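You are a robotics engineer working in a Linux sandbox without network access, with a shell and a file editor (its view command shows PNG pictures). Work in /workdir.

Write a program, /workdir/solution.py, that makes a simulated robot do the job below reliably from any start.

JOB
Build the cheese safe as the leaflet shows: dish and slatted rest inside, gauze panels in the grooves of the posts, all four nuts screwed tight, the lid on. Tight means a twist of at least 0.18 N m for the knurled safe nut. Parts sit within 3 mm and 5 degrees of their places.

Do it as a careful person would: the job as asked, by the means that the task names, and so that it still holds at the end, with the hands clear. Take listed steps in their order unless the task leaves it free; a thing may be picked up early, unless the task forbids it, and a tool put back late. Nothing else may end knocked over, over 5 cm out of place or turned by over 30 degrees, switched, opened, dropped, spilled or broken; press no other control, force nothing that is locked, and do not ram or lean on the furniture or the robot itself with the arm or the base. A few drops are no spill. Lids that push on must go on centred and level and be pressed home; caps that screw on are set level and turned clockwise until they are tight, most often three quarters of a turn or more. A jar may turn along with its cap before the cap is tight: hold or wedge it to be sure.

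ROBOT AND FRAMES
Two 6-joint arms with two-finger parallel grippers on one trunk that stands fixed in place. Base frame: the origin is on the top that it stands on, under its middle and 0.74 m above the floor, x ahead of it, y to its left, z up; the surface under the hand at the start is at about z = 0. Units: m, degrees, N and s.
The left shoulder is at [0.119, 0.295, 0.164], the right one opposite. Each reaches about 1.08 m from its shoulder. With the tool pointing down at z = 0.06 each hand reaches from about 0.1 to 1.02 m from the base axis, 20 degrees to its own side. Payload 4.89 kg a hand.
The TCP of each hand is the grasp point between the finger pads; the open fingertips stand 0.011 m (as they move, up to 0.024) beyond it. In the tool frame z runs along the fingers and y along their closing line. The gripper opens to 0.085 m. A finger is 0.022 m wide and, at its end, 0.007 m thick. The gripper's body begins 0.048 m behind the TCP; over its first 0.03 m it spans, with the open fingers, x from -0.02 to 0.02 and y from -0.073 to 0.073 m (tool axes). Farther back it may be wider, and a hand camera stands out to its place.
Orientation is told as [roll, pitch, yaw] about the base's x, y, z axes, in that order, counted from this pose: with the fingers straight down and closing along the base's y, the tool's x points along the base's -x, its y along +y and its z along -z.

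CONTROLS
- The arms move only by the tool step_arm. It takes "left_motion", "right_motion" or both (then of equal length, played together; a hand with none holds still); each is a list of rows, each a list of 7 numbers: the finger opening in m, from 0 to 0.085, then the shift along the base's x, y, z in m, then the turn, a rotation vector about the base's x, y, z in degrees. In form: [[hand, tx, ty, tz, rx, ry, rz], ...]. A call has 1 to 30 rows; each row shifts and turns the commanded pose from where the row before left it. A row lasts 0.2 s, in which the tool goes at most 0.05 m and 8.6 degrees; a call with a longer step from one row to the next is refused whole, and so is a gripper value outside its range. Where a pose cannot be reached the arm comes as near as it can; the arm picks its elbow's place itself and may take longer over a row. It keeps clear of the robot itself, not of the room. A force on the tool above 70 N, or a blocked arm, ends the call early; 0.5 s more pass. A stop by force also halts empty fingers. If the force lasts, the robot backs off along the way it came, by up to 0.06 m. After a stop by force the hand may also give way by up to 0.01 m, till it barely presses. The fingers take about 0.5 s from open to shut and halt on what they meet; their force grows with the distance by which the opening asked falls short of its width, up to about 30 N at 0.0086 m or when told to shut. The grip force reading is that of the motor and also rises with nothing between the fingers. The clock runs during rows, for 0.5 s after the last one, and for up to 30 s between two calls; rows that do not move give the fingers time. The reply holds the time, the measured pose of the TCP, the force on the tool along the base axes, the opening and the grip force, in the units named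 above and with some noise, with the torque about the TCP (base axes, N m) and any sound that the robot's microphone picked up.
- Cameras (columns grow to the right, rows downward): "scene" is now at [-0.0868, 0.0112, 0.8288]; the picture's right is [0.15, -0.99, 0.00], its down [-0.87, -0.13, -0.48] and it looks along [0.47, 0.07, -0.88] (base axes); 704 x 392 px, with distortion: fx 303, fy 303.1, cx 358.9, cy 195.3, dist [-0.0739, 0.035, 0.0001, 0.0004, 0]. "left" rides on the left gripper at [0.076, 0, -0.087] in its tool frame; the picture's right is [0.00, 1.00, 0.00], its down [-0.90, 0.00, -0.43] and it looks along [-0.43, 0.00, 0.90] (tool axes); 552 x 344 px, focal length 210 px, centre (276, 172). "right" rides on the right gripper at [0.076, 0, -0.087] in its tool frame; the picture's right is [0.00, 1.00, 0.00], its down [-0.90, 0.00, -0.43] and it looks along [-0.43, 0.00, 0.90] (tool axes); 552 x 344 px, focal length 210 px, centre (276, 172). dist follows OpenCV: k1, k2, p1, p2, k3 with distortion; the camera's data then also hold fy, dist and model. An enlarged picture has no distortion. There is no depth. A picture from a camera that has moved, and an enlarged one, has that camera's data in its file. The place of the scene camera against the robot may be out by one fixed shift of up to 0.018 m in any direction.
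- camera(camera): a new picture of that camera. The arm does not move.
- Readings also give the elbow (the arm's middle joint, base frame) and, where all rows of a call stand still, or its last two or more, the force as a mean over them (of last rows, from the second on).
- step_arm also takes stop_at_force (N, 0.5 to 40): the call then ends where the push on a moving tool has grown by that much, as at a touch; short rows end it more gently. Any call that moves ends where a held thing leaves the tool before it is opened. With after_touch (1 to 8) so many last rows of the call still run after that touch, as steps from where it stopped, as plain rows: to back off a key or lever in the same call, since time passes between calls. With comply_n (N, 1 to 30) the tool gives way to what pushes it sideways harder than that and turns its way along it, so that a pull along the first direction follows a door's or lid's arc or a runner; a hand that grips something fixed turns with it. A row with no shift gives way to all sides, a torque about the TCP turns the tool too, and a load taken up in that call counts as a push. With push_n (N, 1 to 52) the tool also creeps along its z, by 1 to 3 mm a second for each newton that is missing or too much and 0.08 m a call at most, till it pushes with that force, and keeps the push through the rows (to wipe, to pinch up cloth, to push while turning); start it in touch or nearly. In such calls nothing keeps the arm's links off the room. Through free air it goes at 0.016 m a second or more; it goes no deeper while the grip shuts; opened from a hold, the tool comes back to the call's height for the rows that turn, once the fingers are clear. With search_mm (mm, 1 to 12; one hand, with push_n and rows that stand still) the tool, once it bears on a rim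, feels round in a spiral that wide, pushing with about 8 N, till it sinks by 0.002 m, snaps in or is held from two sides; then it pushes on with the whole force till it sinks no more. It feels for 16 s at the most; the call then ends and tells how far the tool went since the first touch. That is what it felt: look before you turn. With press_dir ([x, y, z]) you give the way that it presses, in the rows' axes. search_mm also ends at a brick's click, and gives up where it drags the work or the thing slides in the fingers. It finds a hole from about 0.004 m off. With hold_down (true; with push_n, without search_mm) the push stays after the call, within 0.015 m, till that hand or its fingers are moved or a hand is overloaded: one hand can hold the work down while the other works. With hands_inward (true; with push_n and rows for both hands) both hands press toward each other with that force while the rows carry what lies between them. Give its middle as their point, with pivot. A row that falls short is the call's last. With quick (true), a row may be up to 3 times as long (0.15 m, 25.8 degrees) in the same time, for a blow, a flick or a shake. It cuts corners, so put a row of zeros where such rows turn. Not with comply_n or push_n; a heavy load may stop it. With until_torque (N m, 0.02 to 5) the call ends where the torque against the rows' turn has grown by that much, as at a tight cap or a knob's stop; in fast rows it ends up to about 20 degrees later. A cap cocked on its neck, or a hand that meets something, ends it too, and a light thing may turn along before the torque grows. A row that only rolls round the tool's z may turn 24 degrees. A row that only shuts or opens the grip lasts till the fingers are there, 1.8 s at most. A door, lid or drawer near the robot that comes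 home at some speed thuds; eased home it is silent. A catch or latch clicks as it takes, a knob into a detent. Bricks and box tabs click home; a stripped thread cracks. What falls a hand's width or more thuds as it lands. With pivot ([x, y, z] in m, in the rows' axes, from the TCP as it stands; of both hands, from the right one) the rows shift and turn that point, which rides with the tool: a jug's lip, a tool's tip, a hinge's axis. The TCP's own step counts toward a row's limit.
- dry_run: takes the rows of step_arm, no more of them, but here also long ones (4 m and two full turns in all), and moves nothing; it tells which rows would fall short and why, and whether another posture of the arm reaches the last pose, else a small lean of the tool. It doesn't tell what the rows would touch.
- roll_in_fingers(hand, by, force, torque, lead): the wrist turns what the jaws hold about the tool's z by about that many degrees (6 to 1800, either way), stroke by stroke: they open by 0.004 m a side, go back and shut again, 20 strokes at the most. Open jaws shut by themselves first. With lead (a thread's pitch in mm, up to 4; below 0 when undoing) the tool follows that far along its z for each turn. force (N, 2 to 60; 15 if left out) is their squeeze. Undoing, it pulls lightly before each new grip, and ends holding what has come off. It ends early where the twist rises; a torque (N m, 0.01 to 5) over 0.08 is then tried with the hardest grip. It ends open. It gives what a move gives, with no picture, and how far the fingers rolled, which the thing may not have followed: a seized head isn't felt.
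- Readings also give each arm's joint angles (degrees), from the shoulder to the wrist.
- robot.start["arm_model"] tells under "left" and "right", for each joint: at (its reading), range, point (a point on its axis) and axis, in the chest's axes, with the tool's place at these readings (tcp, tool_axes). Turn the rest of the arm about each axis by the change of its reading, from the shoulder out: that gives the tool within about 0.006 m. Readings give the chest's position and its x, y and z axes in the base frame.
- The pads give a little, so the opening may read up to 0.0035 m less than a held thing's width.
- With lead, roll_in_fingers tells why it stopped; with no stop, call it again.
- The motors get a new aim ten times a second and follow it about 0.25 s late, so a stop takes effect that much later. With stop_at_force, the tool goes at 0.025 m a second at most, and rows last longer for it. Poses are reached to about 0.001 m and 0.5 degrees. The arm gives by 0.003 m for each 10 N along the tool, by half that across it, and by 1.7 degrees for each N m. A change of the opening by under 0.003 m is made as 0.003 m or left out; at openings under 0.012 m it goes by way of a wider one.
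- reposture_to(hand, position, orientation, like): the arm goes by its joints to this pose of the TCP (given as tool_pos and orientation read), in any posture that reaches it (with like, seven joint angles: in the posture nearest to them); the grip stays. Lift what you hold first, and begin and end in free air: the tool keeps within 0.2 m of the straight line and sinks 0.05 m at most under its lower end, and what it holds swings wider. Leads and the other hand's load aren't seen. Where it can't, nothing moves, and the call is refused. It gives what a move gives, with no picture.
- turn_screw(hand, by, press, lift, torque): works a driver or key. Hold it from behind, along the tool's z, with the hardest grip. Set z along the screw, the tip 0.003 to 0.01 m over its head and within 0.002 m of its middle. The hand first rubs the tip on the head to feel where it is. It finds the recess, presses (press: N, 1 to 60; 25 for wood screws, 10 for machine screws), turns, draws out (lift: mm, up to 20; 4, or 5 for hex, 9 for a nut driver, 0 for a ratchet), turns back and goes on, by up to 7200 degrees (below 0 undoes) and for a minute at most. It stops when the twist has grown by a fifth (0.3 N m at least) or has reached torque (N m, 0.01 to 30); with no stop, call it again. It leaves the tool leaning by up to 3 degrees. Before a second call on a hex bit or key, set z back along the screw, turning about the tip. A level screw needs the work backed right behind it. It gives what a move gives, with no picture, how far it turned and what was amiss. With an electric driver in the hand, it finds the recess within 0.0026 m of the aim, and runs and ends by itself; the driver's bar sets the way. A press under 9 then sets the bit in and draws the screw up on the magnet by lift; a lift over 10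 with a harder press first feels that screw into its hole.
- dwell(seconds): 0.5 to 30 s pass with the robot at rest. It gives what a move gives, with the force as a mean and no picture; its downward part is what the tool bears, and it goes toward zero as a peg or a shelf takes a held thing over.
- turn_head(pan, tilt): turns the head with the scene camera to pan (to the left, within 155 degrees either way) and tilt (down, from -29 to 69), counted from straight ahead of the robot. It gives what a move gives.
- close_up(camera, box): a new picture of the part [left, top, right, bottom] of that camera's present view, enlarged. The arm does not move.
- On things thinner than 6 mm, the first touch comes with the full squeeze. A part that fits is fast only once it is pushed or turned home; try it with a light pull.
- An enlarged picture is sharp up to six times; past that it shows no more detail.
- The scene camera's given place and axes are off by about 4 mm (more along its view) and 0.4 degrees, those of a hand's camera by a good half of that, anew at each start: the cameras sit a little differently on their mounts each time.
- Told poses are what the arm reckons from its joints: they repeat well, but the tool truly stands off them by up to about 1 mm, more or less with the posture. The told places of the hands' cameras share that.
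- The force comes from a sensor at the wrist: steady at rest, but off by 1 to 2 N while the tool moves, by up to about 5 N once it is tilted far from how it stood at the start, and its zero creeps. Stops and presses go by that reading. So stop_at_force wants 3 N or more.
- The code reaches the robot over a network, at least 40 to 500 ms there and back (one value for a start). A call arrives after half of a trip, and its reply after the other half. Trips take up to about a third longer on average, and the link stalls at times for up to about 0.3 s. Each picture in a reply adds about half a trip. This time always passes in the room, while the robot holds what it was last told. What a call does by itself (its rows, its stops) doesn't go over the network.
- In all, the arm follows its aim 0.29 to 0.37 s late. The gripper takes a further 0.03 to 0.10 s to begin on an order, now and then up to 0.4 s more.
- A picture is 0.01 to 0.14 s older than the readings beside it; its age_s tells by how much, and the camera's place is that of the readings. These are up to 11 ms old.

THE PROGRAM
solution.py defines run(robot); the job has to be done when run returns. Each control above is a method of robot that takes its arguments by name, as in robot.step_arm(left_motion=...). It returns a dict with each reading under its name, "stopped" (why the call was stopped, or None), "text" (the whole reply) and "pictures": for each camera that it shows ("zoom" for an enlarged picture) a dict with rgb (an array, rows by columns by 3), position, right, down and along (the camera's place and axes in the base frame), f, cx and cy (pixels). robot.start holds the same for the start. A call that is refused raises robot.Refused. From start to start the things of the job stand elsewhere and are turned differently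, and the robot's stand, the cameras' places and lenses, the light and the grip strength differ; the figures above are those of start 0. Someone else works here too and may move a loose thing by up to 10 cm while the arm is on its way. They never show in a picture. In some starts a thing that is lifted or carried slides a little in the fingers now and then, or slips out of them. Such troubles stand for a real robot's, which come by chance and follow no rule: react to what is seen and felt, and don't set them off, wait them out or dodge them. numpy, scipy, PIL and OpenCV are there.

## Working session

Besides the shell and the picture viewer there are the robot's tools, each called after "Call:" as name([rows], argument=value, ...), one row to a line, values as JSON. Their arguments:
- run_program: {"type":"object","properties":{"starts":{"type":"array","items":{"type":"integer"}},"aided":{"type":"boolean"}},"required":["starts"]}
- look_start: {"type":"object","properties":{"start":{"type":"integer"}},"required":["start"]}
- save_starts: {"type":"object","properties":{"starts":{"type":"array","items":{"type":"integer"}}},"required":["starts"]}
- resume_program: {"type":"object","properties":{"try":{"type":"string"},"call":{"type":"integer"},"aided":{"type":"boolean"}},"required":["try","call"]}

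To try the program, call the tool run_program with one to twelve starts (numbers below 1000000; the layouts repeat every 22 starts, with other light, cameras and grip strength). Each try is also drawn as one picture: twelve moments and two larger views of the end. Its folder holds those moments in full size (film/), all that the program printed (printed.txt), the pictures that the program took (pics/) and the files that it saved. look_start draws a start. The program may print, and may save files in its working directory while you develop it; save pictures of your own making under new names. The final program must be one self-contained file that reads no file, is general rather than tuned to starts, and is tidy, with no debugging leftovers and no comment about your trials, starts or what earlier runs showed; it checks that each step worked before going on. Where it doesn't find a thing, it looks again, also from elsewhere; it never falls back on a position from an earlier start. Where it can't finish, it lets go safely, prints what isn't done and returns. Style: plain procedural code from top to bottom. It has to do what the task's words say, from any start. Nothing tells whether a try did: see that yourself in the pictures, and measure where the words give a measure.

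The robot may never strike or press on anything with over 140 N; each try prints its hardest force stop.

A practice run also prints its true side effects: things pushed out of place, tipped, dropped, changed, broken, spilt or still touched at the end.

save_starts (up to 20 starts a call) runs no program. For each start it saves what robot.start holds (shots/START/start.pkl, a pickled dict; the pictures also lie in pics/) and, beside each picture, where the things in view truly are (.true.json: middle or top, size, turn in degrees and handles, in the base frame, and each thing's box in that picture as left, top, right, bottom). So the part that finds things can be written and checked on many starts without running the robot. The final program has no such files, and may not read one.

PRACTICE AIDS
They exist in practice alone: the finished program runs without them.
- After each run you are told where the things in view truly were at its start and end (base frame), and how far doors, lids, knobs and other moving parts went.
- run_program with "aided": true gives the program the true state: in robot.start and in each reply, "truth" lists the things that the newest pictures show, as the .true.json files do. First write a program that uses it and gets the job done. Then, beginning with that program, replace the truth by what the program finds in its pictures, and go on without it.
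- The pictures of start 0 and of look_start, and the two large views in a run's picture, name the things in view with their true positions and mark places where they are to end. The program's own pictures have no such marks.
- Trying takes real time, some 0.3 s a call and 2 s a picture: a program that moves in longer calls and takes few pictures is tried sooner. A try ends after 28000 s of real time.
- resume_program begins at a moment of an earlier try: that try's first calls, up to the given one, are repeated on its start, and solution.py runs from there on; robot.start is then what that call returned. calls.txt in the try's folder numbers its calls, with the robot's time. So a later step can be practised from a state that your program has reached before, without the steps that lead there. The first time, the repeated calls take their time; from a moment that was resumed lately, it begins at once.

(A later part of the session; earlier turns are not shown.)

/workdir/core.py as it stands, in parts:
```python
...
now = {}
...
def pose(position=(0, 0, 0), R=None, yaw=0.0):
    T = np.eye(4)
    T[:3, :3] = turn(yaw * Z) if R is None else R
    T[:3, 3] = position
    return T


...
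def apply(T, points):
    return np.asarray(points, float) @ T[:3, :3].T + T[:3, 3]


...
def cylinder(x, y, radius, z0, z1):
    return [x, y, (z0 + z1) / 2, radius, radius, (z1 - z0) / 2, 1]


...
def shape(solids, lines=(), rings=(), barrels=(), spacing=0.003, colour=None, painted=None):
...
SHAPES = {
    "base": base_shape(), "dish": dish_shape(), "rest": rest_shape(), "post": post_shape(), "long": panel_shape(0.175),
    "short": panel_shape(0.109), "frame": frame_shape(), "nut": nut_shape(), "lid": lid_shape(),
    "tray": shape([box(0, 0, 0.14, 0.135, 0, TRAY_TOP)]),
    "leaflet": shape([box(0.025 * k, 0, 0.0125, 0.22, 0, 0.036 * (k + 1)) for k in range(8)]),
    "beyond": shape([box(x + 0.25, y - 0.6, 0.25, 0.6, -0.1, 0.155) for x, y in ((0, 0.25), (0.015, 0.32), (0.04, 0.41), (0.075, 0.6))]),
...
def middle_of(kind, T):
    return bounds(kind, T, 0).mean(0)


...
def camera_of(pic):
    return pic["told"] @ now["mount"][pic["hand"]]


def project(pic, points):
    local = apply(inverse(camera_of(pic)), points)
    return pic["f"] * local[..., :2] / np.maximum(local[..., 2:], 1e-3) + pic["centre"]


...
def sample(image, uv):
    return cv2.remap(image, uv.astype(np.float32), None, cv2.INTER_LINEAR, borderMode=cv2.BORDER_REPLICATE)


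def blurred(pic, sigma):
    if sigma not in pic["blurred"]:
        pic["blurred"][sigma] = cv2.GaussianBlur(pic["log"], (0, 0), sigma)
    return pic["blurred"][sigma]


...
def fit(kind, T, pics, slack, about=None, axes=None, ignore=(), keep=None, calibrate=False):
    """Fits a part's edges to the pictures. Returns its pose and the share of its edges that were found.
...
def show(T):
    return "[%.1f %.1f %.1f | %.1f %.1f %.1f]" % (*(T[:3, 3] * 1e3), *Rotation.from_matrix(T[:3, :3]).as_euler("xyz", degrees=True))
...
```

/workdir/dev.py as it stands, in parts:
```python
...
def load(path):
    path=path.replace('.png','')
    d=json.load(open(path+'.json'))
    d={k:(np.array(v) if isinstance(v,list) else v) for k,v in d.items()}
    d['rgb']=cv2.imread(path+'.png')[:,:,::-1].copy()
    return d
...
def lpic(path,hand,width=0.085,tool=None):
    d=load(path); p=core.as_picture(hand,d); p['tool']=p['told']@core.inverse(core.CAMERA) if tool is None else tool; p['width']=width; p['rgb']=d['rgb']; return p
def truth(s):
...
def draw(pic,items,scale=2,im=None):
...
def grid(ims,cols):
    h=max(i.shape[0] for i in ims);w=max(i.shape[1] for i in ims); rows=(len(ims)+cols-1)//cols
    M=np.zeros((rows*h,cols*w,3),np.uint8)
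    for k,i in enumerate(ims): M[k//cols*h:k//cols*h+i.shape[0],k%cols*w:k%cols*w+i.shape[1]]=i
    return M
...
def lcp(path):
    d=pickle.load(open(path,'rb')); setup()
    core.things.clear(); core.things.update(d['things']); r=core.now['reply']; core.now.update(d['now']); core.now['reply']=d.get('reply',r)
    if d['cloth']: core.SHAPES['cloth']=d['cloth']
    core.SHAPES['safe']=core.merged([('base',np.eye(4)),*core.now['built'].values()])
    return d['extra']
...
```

```bash
cd /workdir; ls runs | tail -30; for s in 222 233 234 235; do grep CHECKPOINT runs/030_start$s/log.txt | tail -1; done; ls runs/030_start232; sed -n '/CHECKPOINT ready/,$p' runs/030_start232/log.txt | cut -c1-170 | head -60
```

```text
026_start182
026_start183
026_start184
026_start185
026_start186
026_start187
027_start202
027_start203
027_start205
027_start207
027_start208
027_start209
027_start210
027_start215
027_start216
027_start217
027_start218
027_start219
029_start202
030_start222
030_start224
030_start232
030_start233
030_start234
030_start235
030_start236
030_start238
030_start239
030_start240
030_start241
1463.0 CHECKPOINT lid done call 636 wall 8034 cpu 116
1401.5 CHECKPOINT lid done call 627 wall 8199 cpu 121
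1523.5 CHECKPOINT lid done call 671 wall 8000 cpu 145
1452.6 CHECKPOINT lid done call 628 wall 8160 cpu 115
calls.txt
cp_116.pkl
cp_50.pkl
film
film.png
log.txt
pics
printed.txt
solution.py
 115.5 CHECKPOINT ready call 50 wall 537 cpu 15
 123.4 spots []
 123.4    fit dish [597.2 360.1 5.2 | -11.4 13.0 26.6] share 0.40 0.43 0.37 257 colour 1.00 zoom 1.6
 123.4    fit dish [597.2 360.1 5.0 | -11.3 12.8 26.7] share 0.40 0.43 0.37 258 colour 1.00 zoom 1.6
 123.4 option [597.2 360.1 5.0 | -11.3 12.8 26.7] 0.40 gap 1.2
 123.4 inspected dish 10 2 [597.2 360.1 5.0 | -0.0 17.0 68.7] 0.40 hunt 0.81
 136.2    fit dish [598.6 369.1 7.5 | 6.4 -9.2 74.4] share 0.37 0.41 0.33 253 colour 0.97 zoom 2.3
 136.2    fit dish [598.6 369.0 8.3 | 6.1 -8.8 74.4] share 0.36 0.43 0.30 251 colour 0.97 zoom 2.3
 136.2 option [598.6 369.0 8.3 | 6.1 -8.8 74.4] 0.36 gap 6.0
 136.2 inspected dish 10 2 [598.6 369.0 8.3 | 0.0 10.7 -70.4] 0.36 hunt 0.75
 151.1 spots []
 151.1    fit dish [415.9 541.9 13.7 | -29.8 -49.8 -53.6] share 0.20 0.42 0.09 241 colour 1.00 zoom 1.5
 151.1    fit dish [416.5 541.6 14.3 | -29.8 -49.9 -53.5] share 0.20 0.43 0.10 241 colour 1.00 zoom 1.5
 151.1 option [416.5 541.6 14.3 | -29.8 -49.9 -53.5] 0.20 gap -6.5
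 151.1 inspected dish 10 2 [416.5 541.6 14.3 | 0.0 56.0 89.8] 0.20 hunt 0.53
 160.4 spots []
 160.4    fit dish [602.2 367.2 6.6 | -5.5 0.3 112.0] share 0.45 0.52 0.39 261 colour 1.00 zoom 1.6
 160.4    fit dish [602.4 367.3 6.3 | -5.9 0.1 112.0] share 0.47 0.52 0.42 261 colour 1.00 zoom 1.6
 160.4 option [602.4 367.3 6.3 | -5.9 0.1 112.0] 0.47 gap 5.1
 160.4    fit dish [600.7 366.6 7.3 | -0.0 0.0 -159.2] share 0.48 0.53 0.43 262 colour 1.00 zoom 1.6
 160.4 inspected dish 10 2 [600.7 366.6 7.3 | -0.0 0.0 -159.2] 0.48 hunt 0.81
 172.5    fit dish [598.5 368.5 7.2 | 6.9 -7.3 73.8] share 0.38 0.42 0.34 252 colour 0.93 zoom 2.3
 172.5    fit dish [598.5 368.5 7.9 | 6.7 -7.2 73.8] share 0.37 0.44 0.32 252 colour 0.93 zoom 2.3
 172.5 option [598.5 368.5 7.9 | 6.7 -7.2 73.8] 0.37 gap 5.9
 172.5 inspected dish 10 2 [598.5 368.5 7.9 | 0.0 9.8 -63.0] 0.37 hunt 0.75
 182.9 spots []
 182.9    fit dish [329.3 544.7 15.1 | 57.3 28.8 163.6] share 0.23 0.42 0.12 238 colour 1.00 zoom 1.4
 182.9    fit dish [329.0 544.9 14.6 | 57.5 28.8 163.7] share 0.23 0.42 0.12 237 colour 1.00 zoom 1.4
 182.9 option [329.0 544.9 14.6 | 57.5 28.8 163.7] 0.23 gap -8.5
 182.9 inspected dish 10 2 [329.0 544.9 14.6 | 0.0 61.9 90.8] 0.23 hunt 0.48
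 192.4 spots []
 192.4    fit dish [391.7 278.5 17.2 | -51.7 73.1 37.6] share 0.13 0.40 0.04 254 colour 1.00 zoom 1.3
 192.4    fit dish [390.5 278.7 15.9 | -52.2 73.2 37.1] share 0.13 0.41 0.04 254 colour 1.00 zoom 1.3
 192.4 option [390.5 278.7 15.9 | -52.2 73.2 37.1] 0.13 gap -2.9
 192.4 inspected dish 10 2 [390.5 278.7 15.9 | 0.0 79.8 90.4] 0.13 hunt 0.47
 202.7 spots []
 202.7    fit dish [490.1 132.2 24.3 | 115.4 72.9 114.7] share 0.12 0.31 0.04 198 colour 1.00 zoom 1.6
 202.7    fit dish [490.1 132.4 24.2 | 115.5 72.9 114.7] share 0.12 0.31 0.05 198 colour 1.00 zoom 1.6
 202.7 option [490.1 132.4 24.2 | 115.5 72.9 114.7] 0.12 gap -3.9
 202.7 inspected dish 10 2 [490.1 132.4 24.2 | -180.0 82.7 -179.8] 0.12 hunt 0.51
 212.7 spots []
 212.7    fit dish [310.7 67.7 32.7 | 120.2 -86.5 60.5] share 0.15 0.56 0.04 208 colour 0.83 zoom 1.6
 212.7    fit dish [310.7 67.3 32.1 | 119.8 -86.5 60.8] share 0.16 0.56 0.04 208 colour 0.81 zoom 1.6
 212.7 option [310.7 67.3 32.1 | 119.8 -86.5 60.8] 0.16 gap -0.3
 212.7 inspected dish 10 2 [310.7 67.3 32.1 | 180.0 88.3 -179.4] 0.16 hunt 0.53
 223.0 spots []
 223.0    fit dish [113.3 512.4 25.5 | -149.6 70.2 125.9] share 0.09 0.15 0.06 195 colour 1.00 zoom 1.3
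 223.0    fit dish [113.0 512.4 25.3 | -150.1 70.0 125.6] share 0.10 0.15 0.06 194 colour 1.00 zoom 1.3
 223.0 option [113.0 512.4 25.3 | -150.1 70.0 125.6] 0.10 gap 2.2
 223.0 inspected dish 10 2 [113.0 512.4 25.3 | 180.0 72.8 94.2] 0.10 hunt 0.42
 233.8 spots []
 233.8    fit dish [203.2 362.0 31.5 | 147.3 76.0 -32.0] share 0.24 0.46 0.12 254 colour 1.00 zoom 1.3
 233.8    fit dish [203.1 361.8 31.7 | 147.2 76.1 -32.2] share 0.24 0.46 0.12 254 colour 1.00 zoom 1.3
 233.8 option [203.1 361.8 31.7 | 147.2 76.1 -32.2] 0.24 gap 1.6
 233.8 inspected dish 10 2 [203.1 361.8 31.7 | 180.0 78.3 1.4] 0.24 hunt 0.57
 233.8 Traceback (most recent call last):
  File "solution.py", line 1969, in run
    install(to_do[0])
    ~~~~~~~^^^^^^^^^^
  File "solution.py", line 1885, in install
```

```bash
cd /workdir; cat exp/n3.py exp/r1.py; cat t17.py; cat ed.py; ls runs/030_start232/pics | wc -l; ls runs/030_start238/pics | wc -l;  ls runs/030_start224/pics | wc -l; ls runs/030_start241/pics | wc -l
```

```text
def run(robot):
    ex = restore(robot, BLOB)
    things["furniture"]["pose"] = pose(things["tray"]["pose"][:3, 3] + (0.335, 0.335, 0))
    now["working"] = "right"
    for n in [n for n in things if n.startswith("brass")]: things["nut" + n[5:]] = things.pop(n)
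    def body():
        for kind in ["frame", "nut"]:
            install(kind)
        hand = "right"
        seat = list(now["built"].values())[-1][1]
        picture(hand); log([t for t in now["robot"].last["truth"] if "nut" in t["name"]])
        for tq in (0.2, 0.4, 0.6, 0.9):
            if tq == 0.2: round_nut(hand, seat, 0)
            r = take_in(now["robot"].roll_in_fingers(hand=hand, by=60, force=15, torque=tq, lead=1.0))
            log(tq, r["fingers rolled"], r["stopped"], r.get("sound"), state(hand))
            picture(hand); log([(t["yaw"], t["centre"]) for t in now["robot"].last["truth"] if t["name"] == "cheese safe base" or "nut" in t["name"] and t["centre"][2] > 0.1])
    guarded(body)
def run(robot):
    robot = Counting(robot)
    begin(robot)
    def body():
        look_round()
        log("done", now["reply"]["left_joint angles"])
    guarded(body)
# re-identify nuts from kept pictures
from dev import *
import core as c, sys, re, io
from multiprocessing import Pool
def job(a):
    f,line=a
    P=lk(f); name=pickle.load(open(f,'rb'))['extra']
    c.LOG=io.StringIO(); c.keep_pics=lambda *a:None
    C=[c.camera_of(p) for p in P]
    rays=[C[i][:3,:3]@np.r_[(np.array([276,172])-P[i]['centre'])/P[i]['f'],1] for i in range(len(P))]
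    if name not in c.things or len(P)<2: return None
    place=c.middle_of('nut',c.things[name]['pose'])
    T,sh=c.identify(name,'nut',P,place,0.02)
    return '%s old %s\n      new %s %.2f hunt %.2f  %s'%(f[9:],line,c.show(T),sh,c.now['hunt'][0],re.findall(r'option .*\] (.*)',c.LOG.getvalue()))
J=[]
for s in sys.argv[1:]:
    L=open(f'runs/027_start{s}/log.txt').read().split('\n')
    n=0
    for i,l in enumerate(L):
        if ' kept ' in l and 'nut' in l and n<10:
            J.append((f'runs/027_start{s}/'+l.split()[-1],L[i-1][L[i-1].index('['):])); n+=1
with Pool(2) as p:
    for r in p.imap(job,J):
        if r: print(r)
def sub(f,a,b,n=1):
    p='/workdir/src/'+f; s=open(p).read()
    assert s.count(a)>=1,(f,a[:60],s.count(a))
    assert n!=1 or s.count(a)==1,(f,a[:60],s.count(a))
    open(p,'w').write(s.replace(a,b))
def func(f,name,new):
    """replace a top-level function"""
    import re
    p='/workdir/src/'+f; s=open(p).read()
    a=s.index('def '+name+'('); m=re.search(r'\n\n\n(?=\S)|\n*\Z',s[a:])
    b=a+m.start()
    if new.strip(): s=s[:a]+new.strip('\n')+s[b:]
    else: s=s[:a]+s[b:].lstrip('\n')
    open(p,'w').write(s)
82
226
130
420
```

```bash
cd /workdir; ls runs/030_start232/pics | head -40; grep -n -E 'close_up|camera' runs/030_start232/calls.txt | sed -n 1,40p | cut -c1-150
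```

```text
000_left.json
000_left.png
000_right.json
000_right.png
000_scene.json
000_scene.png
005_right.json
005_right.png
006_zoom.json
006_zoom.png
007_zoom.json
007_zoom.png
008_zoom.json
008_zoom.png
010_left.json
010_left.png
011_zoom.json
011_zoom.png
013_zoom.json
013_zoom.png
014_zoom.json
014_zoom.png
019_zoom.json
019_zoom.png
023_zoom.json
023_zoom.png
026_zoom.json
026_zoom.png
036_zoom.json
036_zoom.png
046_zoom.json
046_zoom.png
053_zoom.json
053_zoom.png
057_zoom.json
057_zoom.png
060_zoom.json
060_zoom.png
069_zoom.json
069_zoom.png
4:4 5.4 s camera
5:5 6.1 s close_up
6:6 6.9 s close_up
7:7 7.7 s close_up
9:9 9.9 s camera
10:10 11.1 s close_up
11:11 12.3 s close_up
12:12 13.2 s close_up
16:16 19.8 s close_up
19:19 28.2 s close_up
21:21 32.7 s close_up
28:28 52.6 s close_up
36:36 81.4 s close_up
41:41 92.5 s close_up
44:44 100.8 s close_up
46:46 105.4 s close_up
53:53 120.2 s close_up
56:56 123.5 s close_up
59:59 131.4 s close_up
62:62 136.3 s close_up
65:65 147.3 s close_up
68:68 151.1 s close_up
71:71 158.0 s close_up
74:74 160.5 s close_up
77:77 167.6 s close_up
80:80 172.6 s close_up
83:83 180.5 s close_up
86:86 183.0 s close_up
89:89 189.5 s close_up
92:92 192.5 s close_up
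95:95 200.3 s close_up
98:98 202.8 s close_up
101:101 209.8 s close_up
104:104 212.7 s close_up
107:107 219.7 s close_up
110:110 223.1 s close_up
113:113 229.9 s close_up
116:116 233.9 s close_up
```

```bash
cd /workdir; ls runs/030_start232/pics | grep png | tr '\n' ' '; cat mont.py; cd runs/030_start232/pics; python3 /workdir/mont.py /workdir/v/a.png 2 1.4 $(ls *_zoom.png | sed -n '12,15p')
```

```text
000_left.png 000_right.png 000_scene.png 005_right.png 006_zoom.png 007_zoom.png 008_zoom.png 010_left.png 011_zoom.png 013_zoom.png 014_zoom.png 019_zoom.png 023_zoom.png 026_zoom.png 036_zoom.png 046_zoom.png 053_zoom.png 057_zoom.png 060_zoom.png 069_zoom.png 072_zoom.png 076_zoom.png 080_zoom.png 084_zoom.png 087_zoom.png 091_zoom.png 094_zoom.png 098_zoom.png 101_zoom.png 105_zoom.png 108_zoom.png 112_zoom.png 115_zoom.png 119_zoom.png 122_zoom.png 125_zoom.png 129_zoom.png 132_zoom.png 135_zoom.png 139_zoom.png 142_zoom.png import sys,cv2,numpy as np
def mont(files,out,cols=2,scale=1.0,labels=True):
    ims=[cv2.imread(f) for f in files]
    h=max(i.shape[0] for i in ims);w=max(i.shape[1] for i in ims)
    rows=(len(ims)+cols-1)//cols
    M=np.zeros((rows*h,cols*w,3),np.uint8)
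    for k,i in enumerate(ims):
        if labels: cv2.putText(i,files[k][-28:],(3,12),0,0.4,(0,255,255),1)
        M[k//cols*h:k//cols*h+i.shape[0],k%cols*w:k%cols*w+i.shape[1]]=i
    if scale!=1: M=cv2.resize(M,None,fx=scale,fy=scale,interpolation=cv2.INTER_AREA if scale<1 else cv2.INTER_CUBIC)
    cv2.imwrite(out,M)
if __name__=='__main__':
    mont(sys.argv[4:],sys.argv[1],int(sys.argv[2]),float(sys.argv[3]))
```

View /workdir/v/a.png

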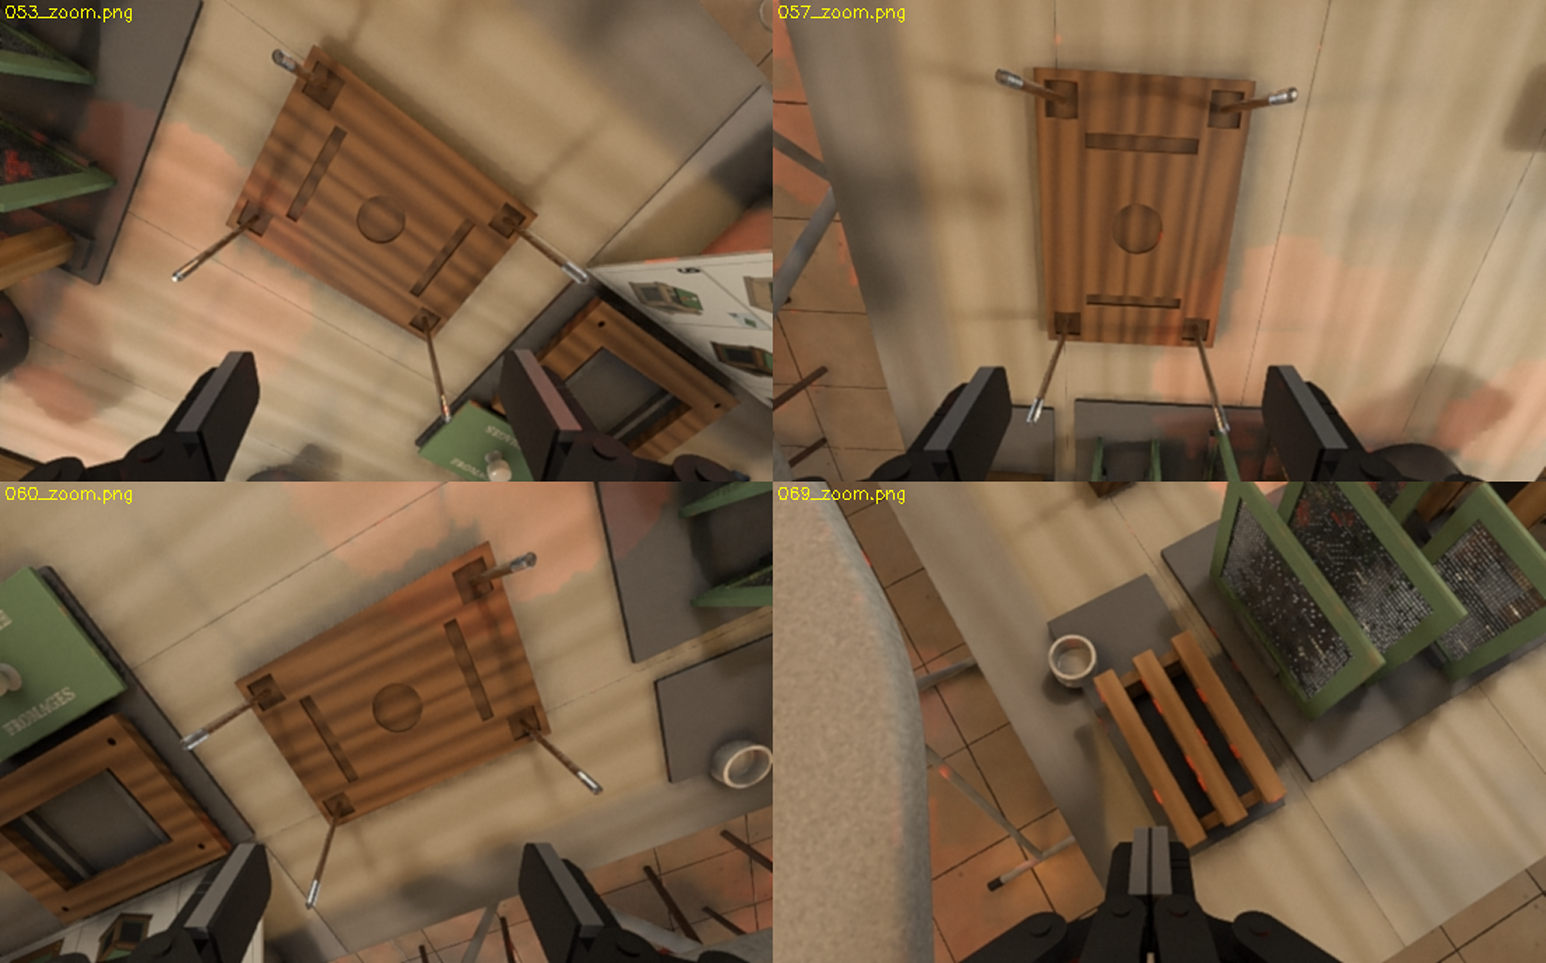

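```bash
cd /workdir; cat > t19.py <<'E'
from dev import *
import core as c
lcp('runs/030_start232/cp_50.pkl')
ims=[]
P=[]
for n in ('076','080','098','101'):
    p=lpic(f'runs/030_start232/pics/{n}_zoom.png','left'); P.append(p)
    T=c.pose((0.6007,0.3666,0.0073))
    im=draw(p,[('dish',T)],scale=3)
    u=c.project(p,c.middle_of('dish',T)[None])[0]*3
    x,y=int(u[0]),int(u[1]); raw=cv2.resize(p['rgb'][:,:,::-1],None,fx=3,fy=3,interpolation=cv2.INTER_CUBIC)
    ims+= [raw[max(y-230,0):y+230,max(x-230,0):x+230],im[max(y-230,0):y+230,max(x-230,0):x+230]]
cv2.imwrite('v/a.png',grid(ims,4))
E
python3 t19.py; grep -i -E "dish" runs/030_start232/printed.txt | head; python3 -c "
from dev import *
print(truth(232)['little vinegar dish'])"
```

```text
Stopped because the dish 10 was not found. Not yet in place: dish, rest, post, post, post, post, long, long, short, short, frame, nut, nut, nut, nut, lid.
[{'name': 'little vinegar dish', 'centre': [0.6, 0.366, 0.018], 'size': [0.042, 0.042, 0.019], 'yaw': 94.0, 'tilt': 0, 'foot_top_z': [0.008, 0.027], 'box': [370, 149, 384, 159]}]
```

View /workdir/v/a.png

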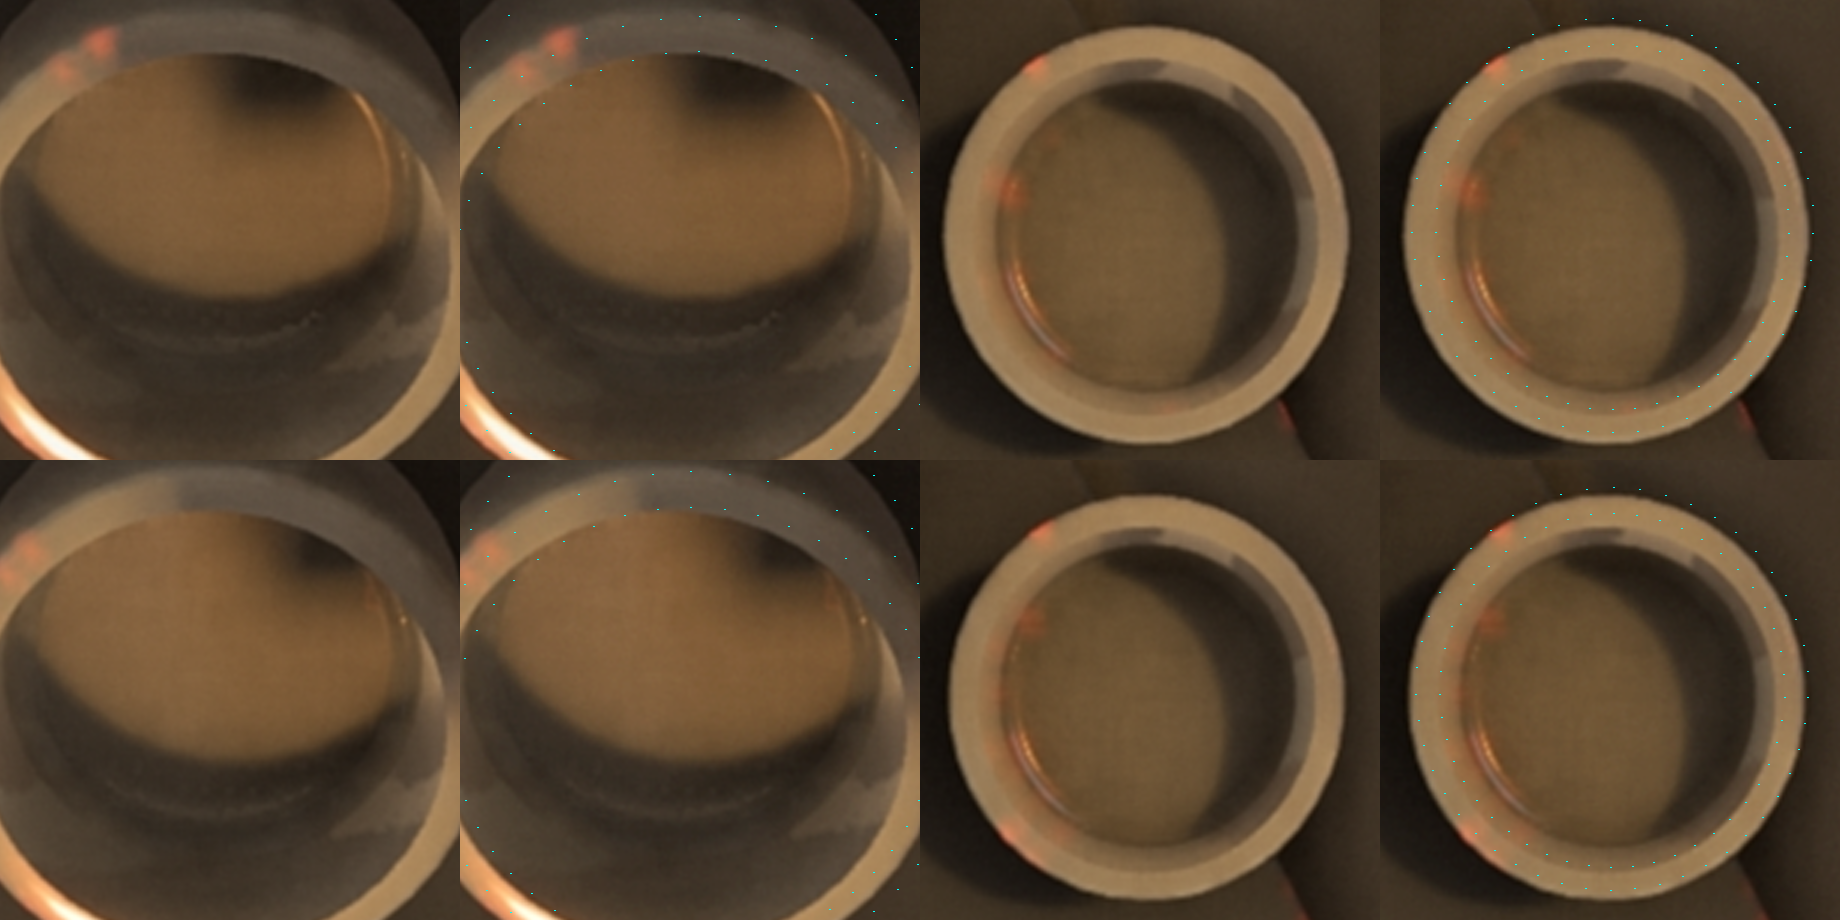

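```bash
cd /workdir; cat > t19.py <<'E'
from dev import *
import core as c
lcp('runs/030_start232/cp_50.pkl')
P=[lpic(f'runs/030_start232/pics/{n}_zoom.png','left') for n in ('076','080','098','101')]
def model(ro,ri,zo=19,zi=19,foot=20.5,barrel=21):
    m=c.SHAPES['dish']
    s=c.shape([c.cylinder(0,0,0.021,0,c.DISH_H)],rings=[(0,0,ro*1e-3,zo*1e-3),(0,0,ri*1e-3,zi*1e-3),(0,0,foot*1e-3,0.001)],barrels=[(0,0,barrel*1e-3,0.003,0.016)],spacing=0.002,colour='white')
    s['faces']=m['faces']; c.SHAPES['dish']=s
for ro in (20.2,20.5,20.8,21.1):
  for ri in (16.0,16.4,16.8,17.2,17.6,18.3):
    model(ro,ri)
    T=c.pose((0.6,0.366,0.008))
    for _ in range(2): T,sh=c.fit('dish',T,P[:2],(0.002,)*3+(2,2,2))
    print(ro,ri,c.show(T),'%.2f'%sh,c.now['weak'])
E
python3 t19.py
```

```text
20.2 16.0 [599.5 364.8 9.8 | -2.7 -0.7 0.0] 0.35 0.45 0.28 225
20.2 16.4 [599.9 365.1 9.6 | -0.2 -3.1 0.0] 0.41 0.45 0.38 224
20.2 16.8 [599.9 365.2 9.9 | 0.3 -3.2 -0.0] 0.45 0.49 0.41 224
20.2 17.2 [599.8 365.2 9.8 | 0.6 -2.5 -0.0] 0.45 0.53 0.38 225
20.2 17.6 [599.8 365.1 9.2 | -0.5 -1.3 0.0] 0.47 0.53 0.41 224
20.2 18.3 [599.6 365.0 9.0 | -1.8 -1.4 0.0] 0.41 0.46 0.36 225
20.5 16.0 [599.6 364.8 9.0 | -3.8 0.2 0.0] 0.39 0.48 0.31 225
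20.5 16.4 [599.9 365.1 8.9 | -0.3 -2.1 -0.0] 0.44 0.47 0.40 224
20.5 16.8 [599.9 365.2 9.1 | 0.3 -2.2 -0.0] 0.48 0.52 0.43 224
20.5 17.2 [599.9 365.2 9.2 | 0.4 -1.9 -0.0] 0.47 0.54 0.41 225
20.5 17.6 [599.9 365.1 8.8 | -0.7 -1.0 0.0] 0.51 0.58 0.45 225
20.5 18.3 [599.7 364.9 8.4 | -1.7 -0.2 -0.0] 0.45 0.51 0.39 225
20.8 16.0 [599.7 364.8 8.2 | -3.5 -0.1 0.0] 0.43 0.53 0.36 225
20.8 16.4 [599.8 365.0 8.3 | -0.8 -0.7 0.0] 0.44 0.49 0.41 225
20.8 16.8 [599.9 365.2 8.2 | 0.2 -1.3 -0.0] 0.47 0.52 0.43 225
20.8 17.2 [599.9 365.2 8.7 | 0.0 -1.0 0.0] 0.49 0.53 0.45 225
20.8 17.6 [599.8 365.1 8.5 | -0.9 -0.3 0.0] 0.50 0.58 0.43 225
20.8 18.3 [599.6 364.9 8.1 | -1.8 0.5 -0.3] 0.47 0.54 0.40 225
21.1 16.0 [600.4 364.7 6.8 | -4.4 -2.4 0.1] 0.49 0.59 0.41 225
21.1 16.4 [600.3 364.9 7.1 | -2.4 -2.3 0.1] 0.45 0.50 0.40 225
21.1 16.8 [599.9 365.1 7.6 | 0.0 -0.4 0.0] 0.45 0.49 0.40 225
21.1 17.2 [599.8 365.2 8.0 | -0.2 -0.1 0.0] 0.46 0.50 0.41 225
21.1 17.6 [599.7 365.1 8.2 | -0.9 0.3 0.1] 0.48 0.55 0.42 227
21.1 18.3 [599.5 365.0 7.8 | -1.3 1.5 -0.0] 0.46 0.55 0.38 225
```

```bash
cd /workdir; for s in 222 224 233 234 235 236 238 239 240 241; do echo $s $(ls runs/030_start$s/pics 2>/dev/null | wc -l) $(grep -E 'inspected dish|fit dish' runs/030_start$s/log.txt | sed -E 's/.*(share [0-9.]+).*/\1/; s/.*inspected.*\] ([0-9.]+).*/I \1/' | tr '\n' ' '); done
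```

```text
222 468 share 0.40 share 0.10 share 0.11 share 0.57 share 0.59 share 0.63 share 0.66 I 0.66 share 0.64 share 0.58 share 0.55 share 0.55 share 0.53 share 0.58
224 130 share 0.49 share 0.14 share 0.11 share 0.70 share 0.69 share 0.71 share 0.75 I 0.75 share 0.66 share 0.61 share 0.60 share 0.61 share 0.60 share 0.67
233 454 share 0.46 share 0.15 share 0.10 share 0.76 share 0.48 share 0.51 I 0.51 share 0.53 share 0.39 share 0.56 share 0.57 share 0.55 share 0.71
234 472 share 0.44 share 0.10 share 0.17 share 0.56 share 0.40 share 0.42 I 0.42 share 0.34 share 0.42 share 0.43 share 0.45 I 0.45 share 0.55 share 0.57 share 0.54 I 0.54 share 0.67 share 0.56 share 0.52 share 0.57 share 0.52 share 0.60
235 466 share 0.09 share 0.10 share 0.06 share 0.39 share 0.42 I 0.42 share 0.62 share 0.64 share 0.67 I 0.67 share 0.69 share 0.54 share 0.50 share 0.57 share 0.52 share 0.64
236 484 share 0.20 share 0.16 share 0.11 share 0.49 share 0.50 I 0.50 share 0.56 share 0.57 I 0.57 share 0.64 share 0.54 share 0.53 share 0.53 share 0.48 share 0.55
238 226 share 0.50 share 0.09 share 0.16 share 0.63 share 0.64 share 0.66 share 0.70 I 0.70 share 0.70 share 0.58 share 0.59 share 0.61 share 0.57 share 0.63
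239 466 share 0.09 share 0.04 share 0.17 share 0.65 share 0.67 share 0.69 I 0.69 share 0.45 share 0.67 share 0.73 I 0.73 share 0.71 share 0.50 share 0.48 share 0.53 share 0.54 share 0.64
240 630 share 0.42 share 0.24 share 0.11 share 0.60 share 0.40 share 0.42 I 0.42 share 0.45 share 0.47 share 0.50 I 0.50 share 0.57 share 0.59 share 0.61 I 0.61 share 0.66 share 0.61 share 0.56 share 0.64 share 0.58 share 0.63
241 420 share 0.10 share 0.11 share 0.08 share 0.59 share 0.60 I 0.60 share 0.65 share 0.66 I 0.66 share 0.73 share 0.36 share 0.61 share 0.66 share 0.66 share 0.64
```

```bash
cd /workdir; cat > t20.py <<'E'
from dev import *
import core as c, re
# dish pictures of run 030: two confirm views per start
D=[]
for s in (222,224,232,233,234,235,236,238,239,240,241):
    d=f'runs/030_start{s}'
    cps=sorted(glob.glob(d+'/cp_*.pkl'),key=lambda f:int(f.split('_')[-1][:-4]))
    lcp(cps[0])
    t=truth(s)['little vinegar dish'][0]
    T=c.pose((*t['centre'][:2],t['foot_top_z'][0]))
    P=[]
    for f in sorted(glob.glob(d+'/pics/*_zoom.json')):
        n=int(os.path.basename(f)[:3])
        if n<60 or n>140: continue
        p=lpic(f[:-5]+'.png','left')
        u=c.project(p,c.middle_of('dish',T)[None])[0]; dist=np.linalg.norm(c.camera_of(p)[:3,3]-T[:3,3])
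        if np.abs(u-(276,172)).max()<90 and 0.15<dist<0.3 and p['f']>400: P.append(p)
    print(s,len(P),c.show(T),t['tilt'])
    if len(P)>=2: D.append((s,cps[0],T,P[:2]))
pickle.dump(D,open('v/dish.pkl','wb'))
E
python3 t20.py
```

```text
222 3 [562.0 373.0 8.0 | 0.0 0.0 0.0] 0
224 3 [618.0 343.0 8.0 | 0.0 0.0 0.0] 0
232 4 [600.0 366.0 8.0 | 0.0 0.0 0.0] 0
233 3 [566.0 367.0 8.0 | 0.0 0.0 0.0] 0
234 6 [595.0 341.0 8.0 | 0.0 0.0 0.0] 0
235 3 [563.0 163.0 8.0 | 0.0 0.0 0.0] 0
236 3 [624.0 193.0 -3.0 | 0.0 0.0 0.0] 14
238 3 [617.0 346.0 8.0 | 0.0 0.0 0.0] 0
239 3 [583.0 165.0 8.0 | 0.0 0.0 0.0] 0
240 5 [610.0 303.0 8.0 | 0.0 0.0 0.0] 0
241 3 [555.0 202.0 -4.0 | 0.0 0.0 0.0] 25
```

```bash
cd /workdir; cat > t21.py <<'E'
from dev import *
import core as c
D=pickle.load(open('v/dish.pkl','rb'))
def model(ro=20.8,ri=17.5,zo=19,zi=19,foot=20.5,barrel=21,extra=()):
    m=c.SHAPES['dish']
    s=c.shape([c.cylinder(0,0,0.021,0,c.DISH_H)],rings=[(0,0,ro*1e-3,zo*1e-3),(0,0,ri*1e-3,zi*1e-3)]+([(0,0,foot*1e-3,0.001)] if foot else [])+list(extra),barrels=[(0,0,barrel*1e-3,0.003,0.016)],spacing=0.002,colour='white')
    s['faces']=m['faces']; c.SHAPES['dish']=s
model()
rs=np.arange(10,24,0.1); zs=np.arange(-2,23,0.1)
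M=np.zeros((len(zs),len(rs))); N=0
ims=[]
for s,cp,T,P in D:
    if s in (236,241): continue
    lcp(cp); model()
    for _ in range(2): T,sh=c.fit('dish',T,P,(0.002,0.002,0.001,0.01,0.01,0.01))
    print(s,c.show(T),'%.2f'%sh)
    for p in P:
        g=np.gradient(c.blurred(p,0.8),axis=(0,1)); G=np.sqrt((g[0]**2+g[1]**2).sum(2)).astype(np.float32); G=G/(G+0.05)
        for a in np.radians(np.arange(0,360,6)):
            R,Zz=np.meshgrid(rs,zs); Q=np.dstack([R*np.cos(a),R*np.sin(a),Zz])*1e-3
            M+=c.sample(G,c.project(p,c.apply(T,Q))); N+=1
        u=c.project(p,c.middle_of('dish',T)[None])[0]; x,y=int(u[0]),int(u[1])
        im=draw(p,[('dish',T)],scale=2); ims.append(im[max(0,2*y-190):2*y+190,2*x-190:2*x+190])
M/=N
im=cv2.applyColorMap(np.uint8(255*(M-M.min())/(M.max()-M.min())),cv2.COLORMAP_JET)[::-1]
im=cv2.resize(im,None,fx=3,fy=3)
for r in range(10,24,2): cv2.putText(im,str(r),(int((r-10)*30),740),0,.4,(255,255,255)); 
for z in range(0,23,2): cv2.putText(im,str(z),(0,int(750-(z+2)*30)),0,.4,(255,255,255))
A=grid(ims[:8],4); cv2.imwrite('v/a.png',np.hstack([A,cv2.copyMakeBorder(im,0,A.shape[0]-750,0,0,0)]))
from scipy.ndimage import maximum_filter
for i,j in zip(*np.nonzero((M==maximum_filter(M,11))&(M>np.percentile(M,60)))): print('r %.1f z %.1f  %.2f'%(rs[j],zs[i],M[i,j]))
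E
python3 t21.py
```

```text
222 [562.2 372.4 9.3 | 0.0 -0.0 -0.0] 0.76
224 [618.8 343.1 8.4 | 0.0 -0.0 -0.0] 0.72
232 [599.7 365.3 8.6 | -0.0 -0.0 0.0] 0.52
233 [565.8 367.2 8.6 | 0.0 0.0 0.0] 0.71
234 [594.4 341.2 9.2 | -0.0 -0.0 -0.0] 0.74
235 [562.5 163.4 8.8 | -0.0 -0.0 0.0] 0.76
238 [617.2 346.3 8.9 | 0.0 -0.0 0.0] 0.79
239 [582.6 165.4 7.7 | 0.0 -0.0 0.0] 0.70
240 [609.2 303.2 9.1 | -0.0 -0.0 -0.0] 0.74
r 19.8 z -2.0  0.56
r 15.3 z -0.3  0.47
r 17.6 z 0.1  0.60
r 16.0 z 0.4  0.48
r 19.2 z 0.9  0.53
r 15.2 z 1.9  0.48
r 17.0 z 6.3  0.63
r 22.2 z 8.1  0.68
r 18.6 z 11.0  0.54
r 21.5 z 12.7  0.73
r 16.2 z 14.1  0.63
r 18.3 z 14.1  0.51
r 20.8 z 18.5  0.87
r 17.7 z 19.2  0.74
r 15.7 z 22.9  0.58
r 17.3 z 22.9  0.56
```

View /workdir/v/a.png

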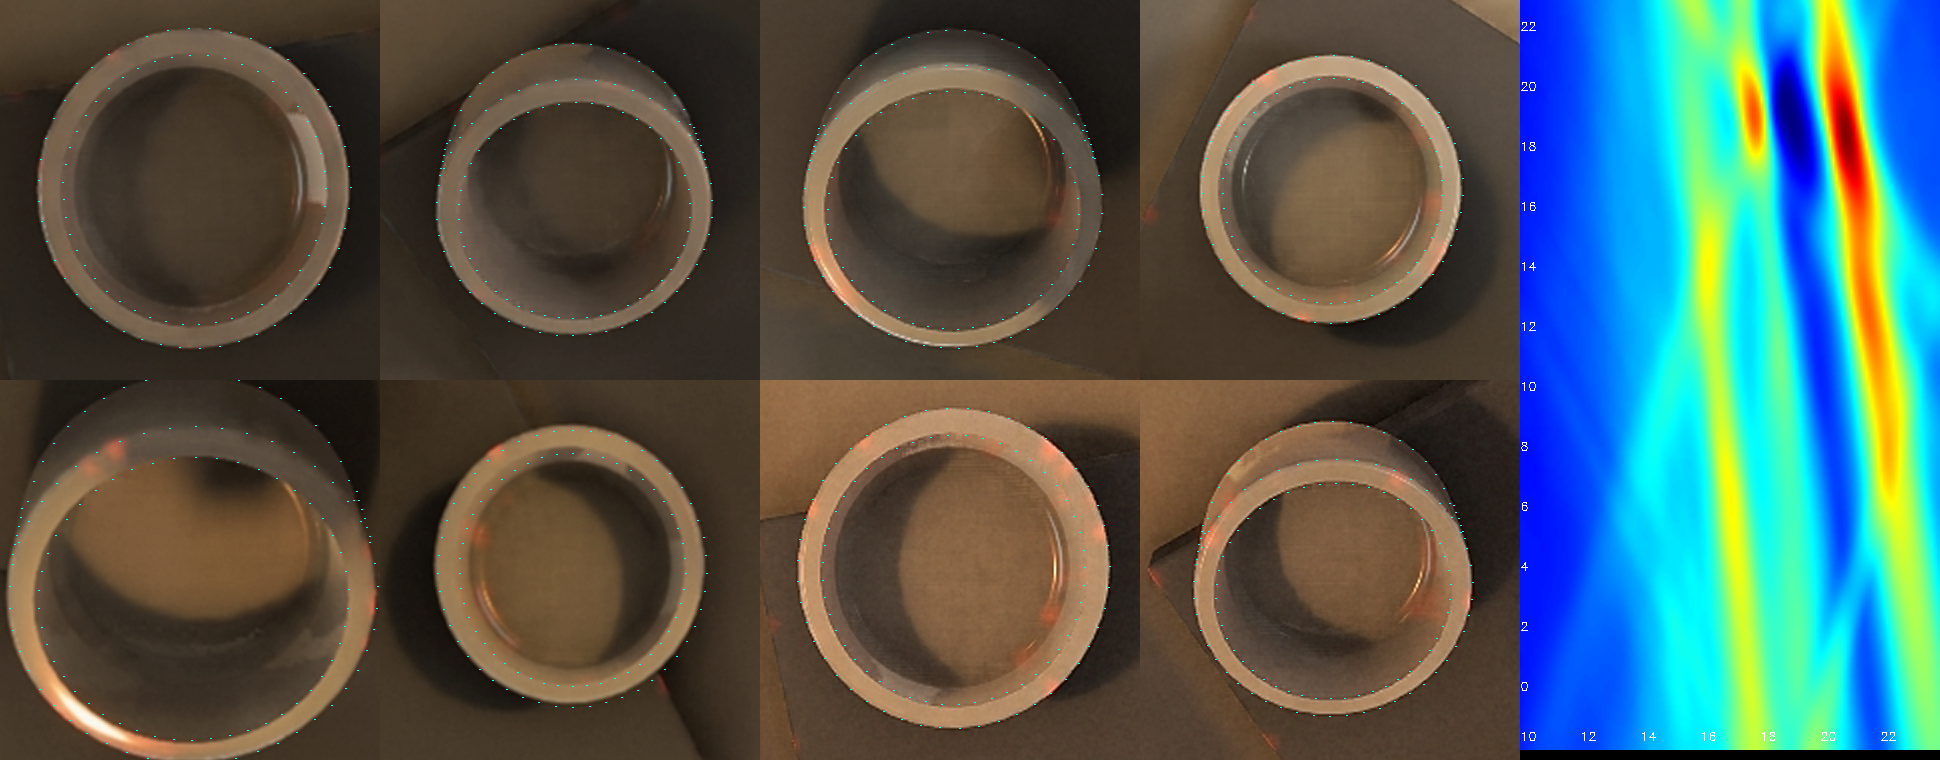

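```bash
cd /workdir; for d in runs/0{18,19,2,30}*; do [ -f $d/log.txt ] && grep -H -B3 'SLIP' $d/log.txt | grep -E 'SLIP|closed' | sed -E 's/\/log.txt//; s/runs\///; s/ F \[.*//' | cut -c1-140; done 2>/dev/null | awk '!s[$0]++'; echo; for d in runs/026* runs/030*; do echo $d $(grep -c SLID $d/log.txt) $(grep -c SLIP $d/log.txt) $(grep -c 'done call' $d/log.txt) $(grep -c 'closed' $d/log.txt); done
```

```text
019_start136- 607.8 closed tool [355.4 365.2 123.9 | 0.6 -0.3 89.9]
019_start136: 609.9 SLIP short 2 tool [355.6 364.5 158.7 | 0.6 -0.3 89.9]
019_start137: 177.2 SLIP rest tool [564.7 183.0 265.3 | 0.1 -0.4 5.0]
026_start182: 212.6 SLIP rest tool [595.2 423.9 188.2 | 0.1 -0.7 93.0]
026_start183: 872.1 SLIP nut 1 tool [358.9 -261.4 122.5 | -0.1 15.3 14.3]
027_start208- 216.8 closed tool [321.3 -298.5 35.7 | -0.4 -0.4 -29.0]
027_start208: 219.3 SLIP nut 0 tool [321.1 -298.4 70.6 | -0.4 -0.4 -29.0]
030_start224- 277.0 closed tool [275.5 402.3 123.6 | 0.2 -0.8 0.2]
030_start224: 279.7 SLIP post 5 tool [275.0 402.6 158.9 | 0.2 -0.9 0.2]
030_start234:1055.1 SLIP nut 1 tool [331.7 226.7 171.9 | 0.2 -65.1 49.5]
030_start238- 408.9 closed tool [275.7 462.0 125.6 | 0.0 -17.6 89.3]
030_start238: 417.0 SLIP post 6 tool [388.7 290.7 279.9 | 0.5 -15.8 -24.5]
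030_start239- 820.0 closed tool [272.9 -504.2 36.5 | 0.4 14.9 -57.2]
030_start239: 825.8 SLIP nut 0 tool [432.9 -400.6 149.1 | -0.2 15.0 -24.6]
030_start241- 607.2 closed tool [254.3 399.6 127.0 | -0.2 -15.1 89.8]
030_start241: 609.4 SLIP short 3 tool [254.0 399.3 161.3 | -0.2 -15.1 89.8]

runs/026_start176 0 0 0 0
runs/026_start177 4 0 16 17
runs/026_start178 1 0 16 16
runs/026_start179 8 0 7 12
runs/026_start180 2 0 16 16
runs/026_start181 5 0 16 19
runs/026_start182 1 1 16 17
runs/026_start183 1 1 13 21
runs/026_start184 4 0 16 17
runs/026_start185 0 0 14 15
runs/026_start186 4 0 7 8
runs/026_start187 1 0 16 16
runs/030_start222 2 0 16 16
runs/030_start224 0 1 3 4
runs/030_start232 0 0 0 0
runs/030_start233 2 0 16 16
runs/030_start234 2 1 16 17
runs/030_start235 0 0 16 16
runs/030_start236 3 0 16 16
runs/030_start238 0 1 4 5
runs/030_start239 2 1 16 17
runs/030_start240 3 0 16 17
runs/030_start241 6 1 9 11
```

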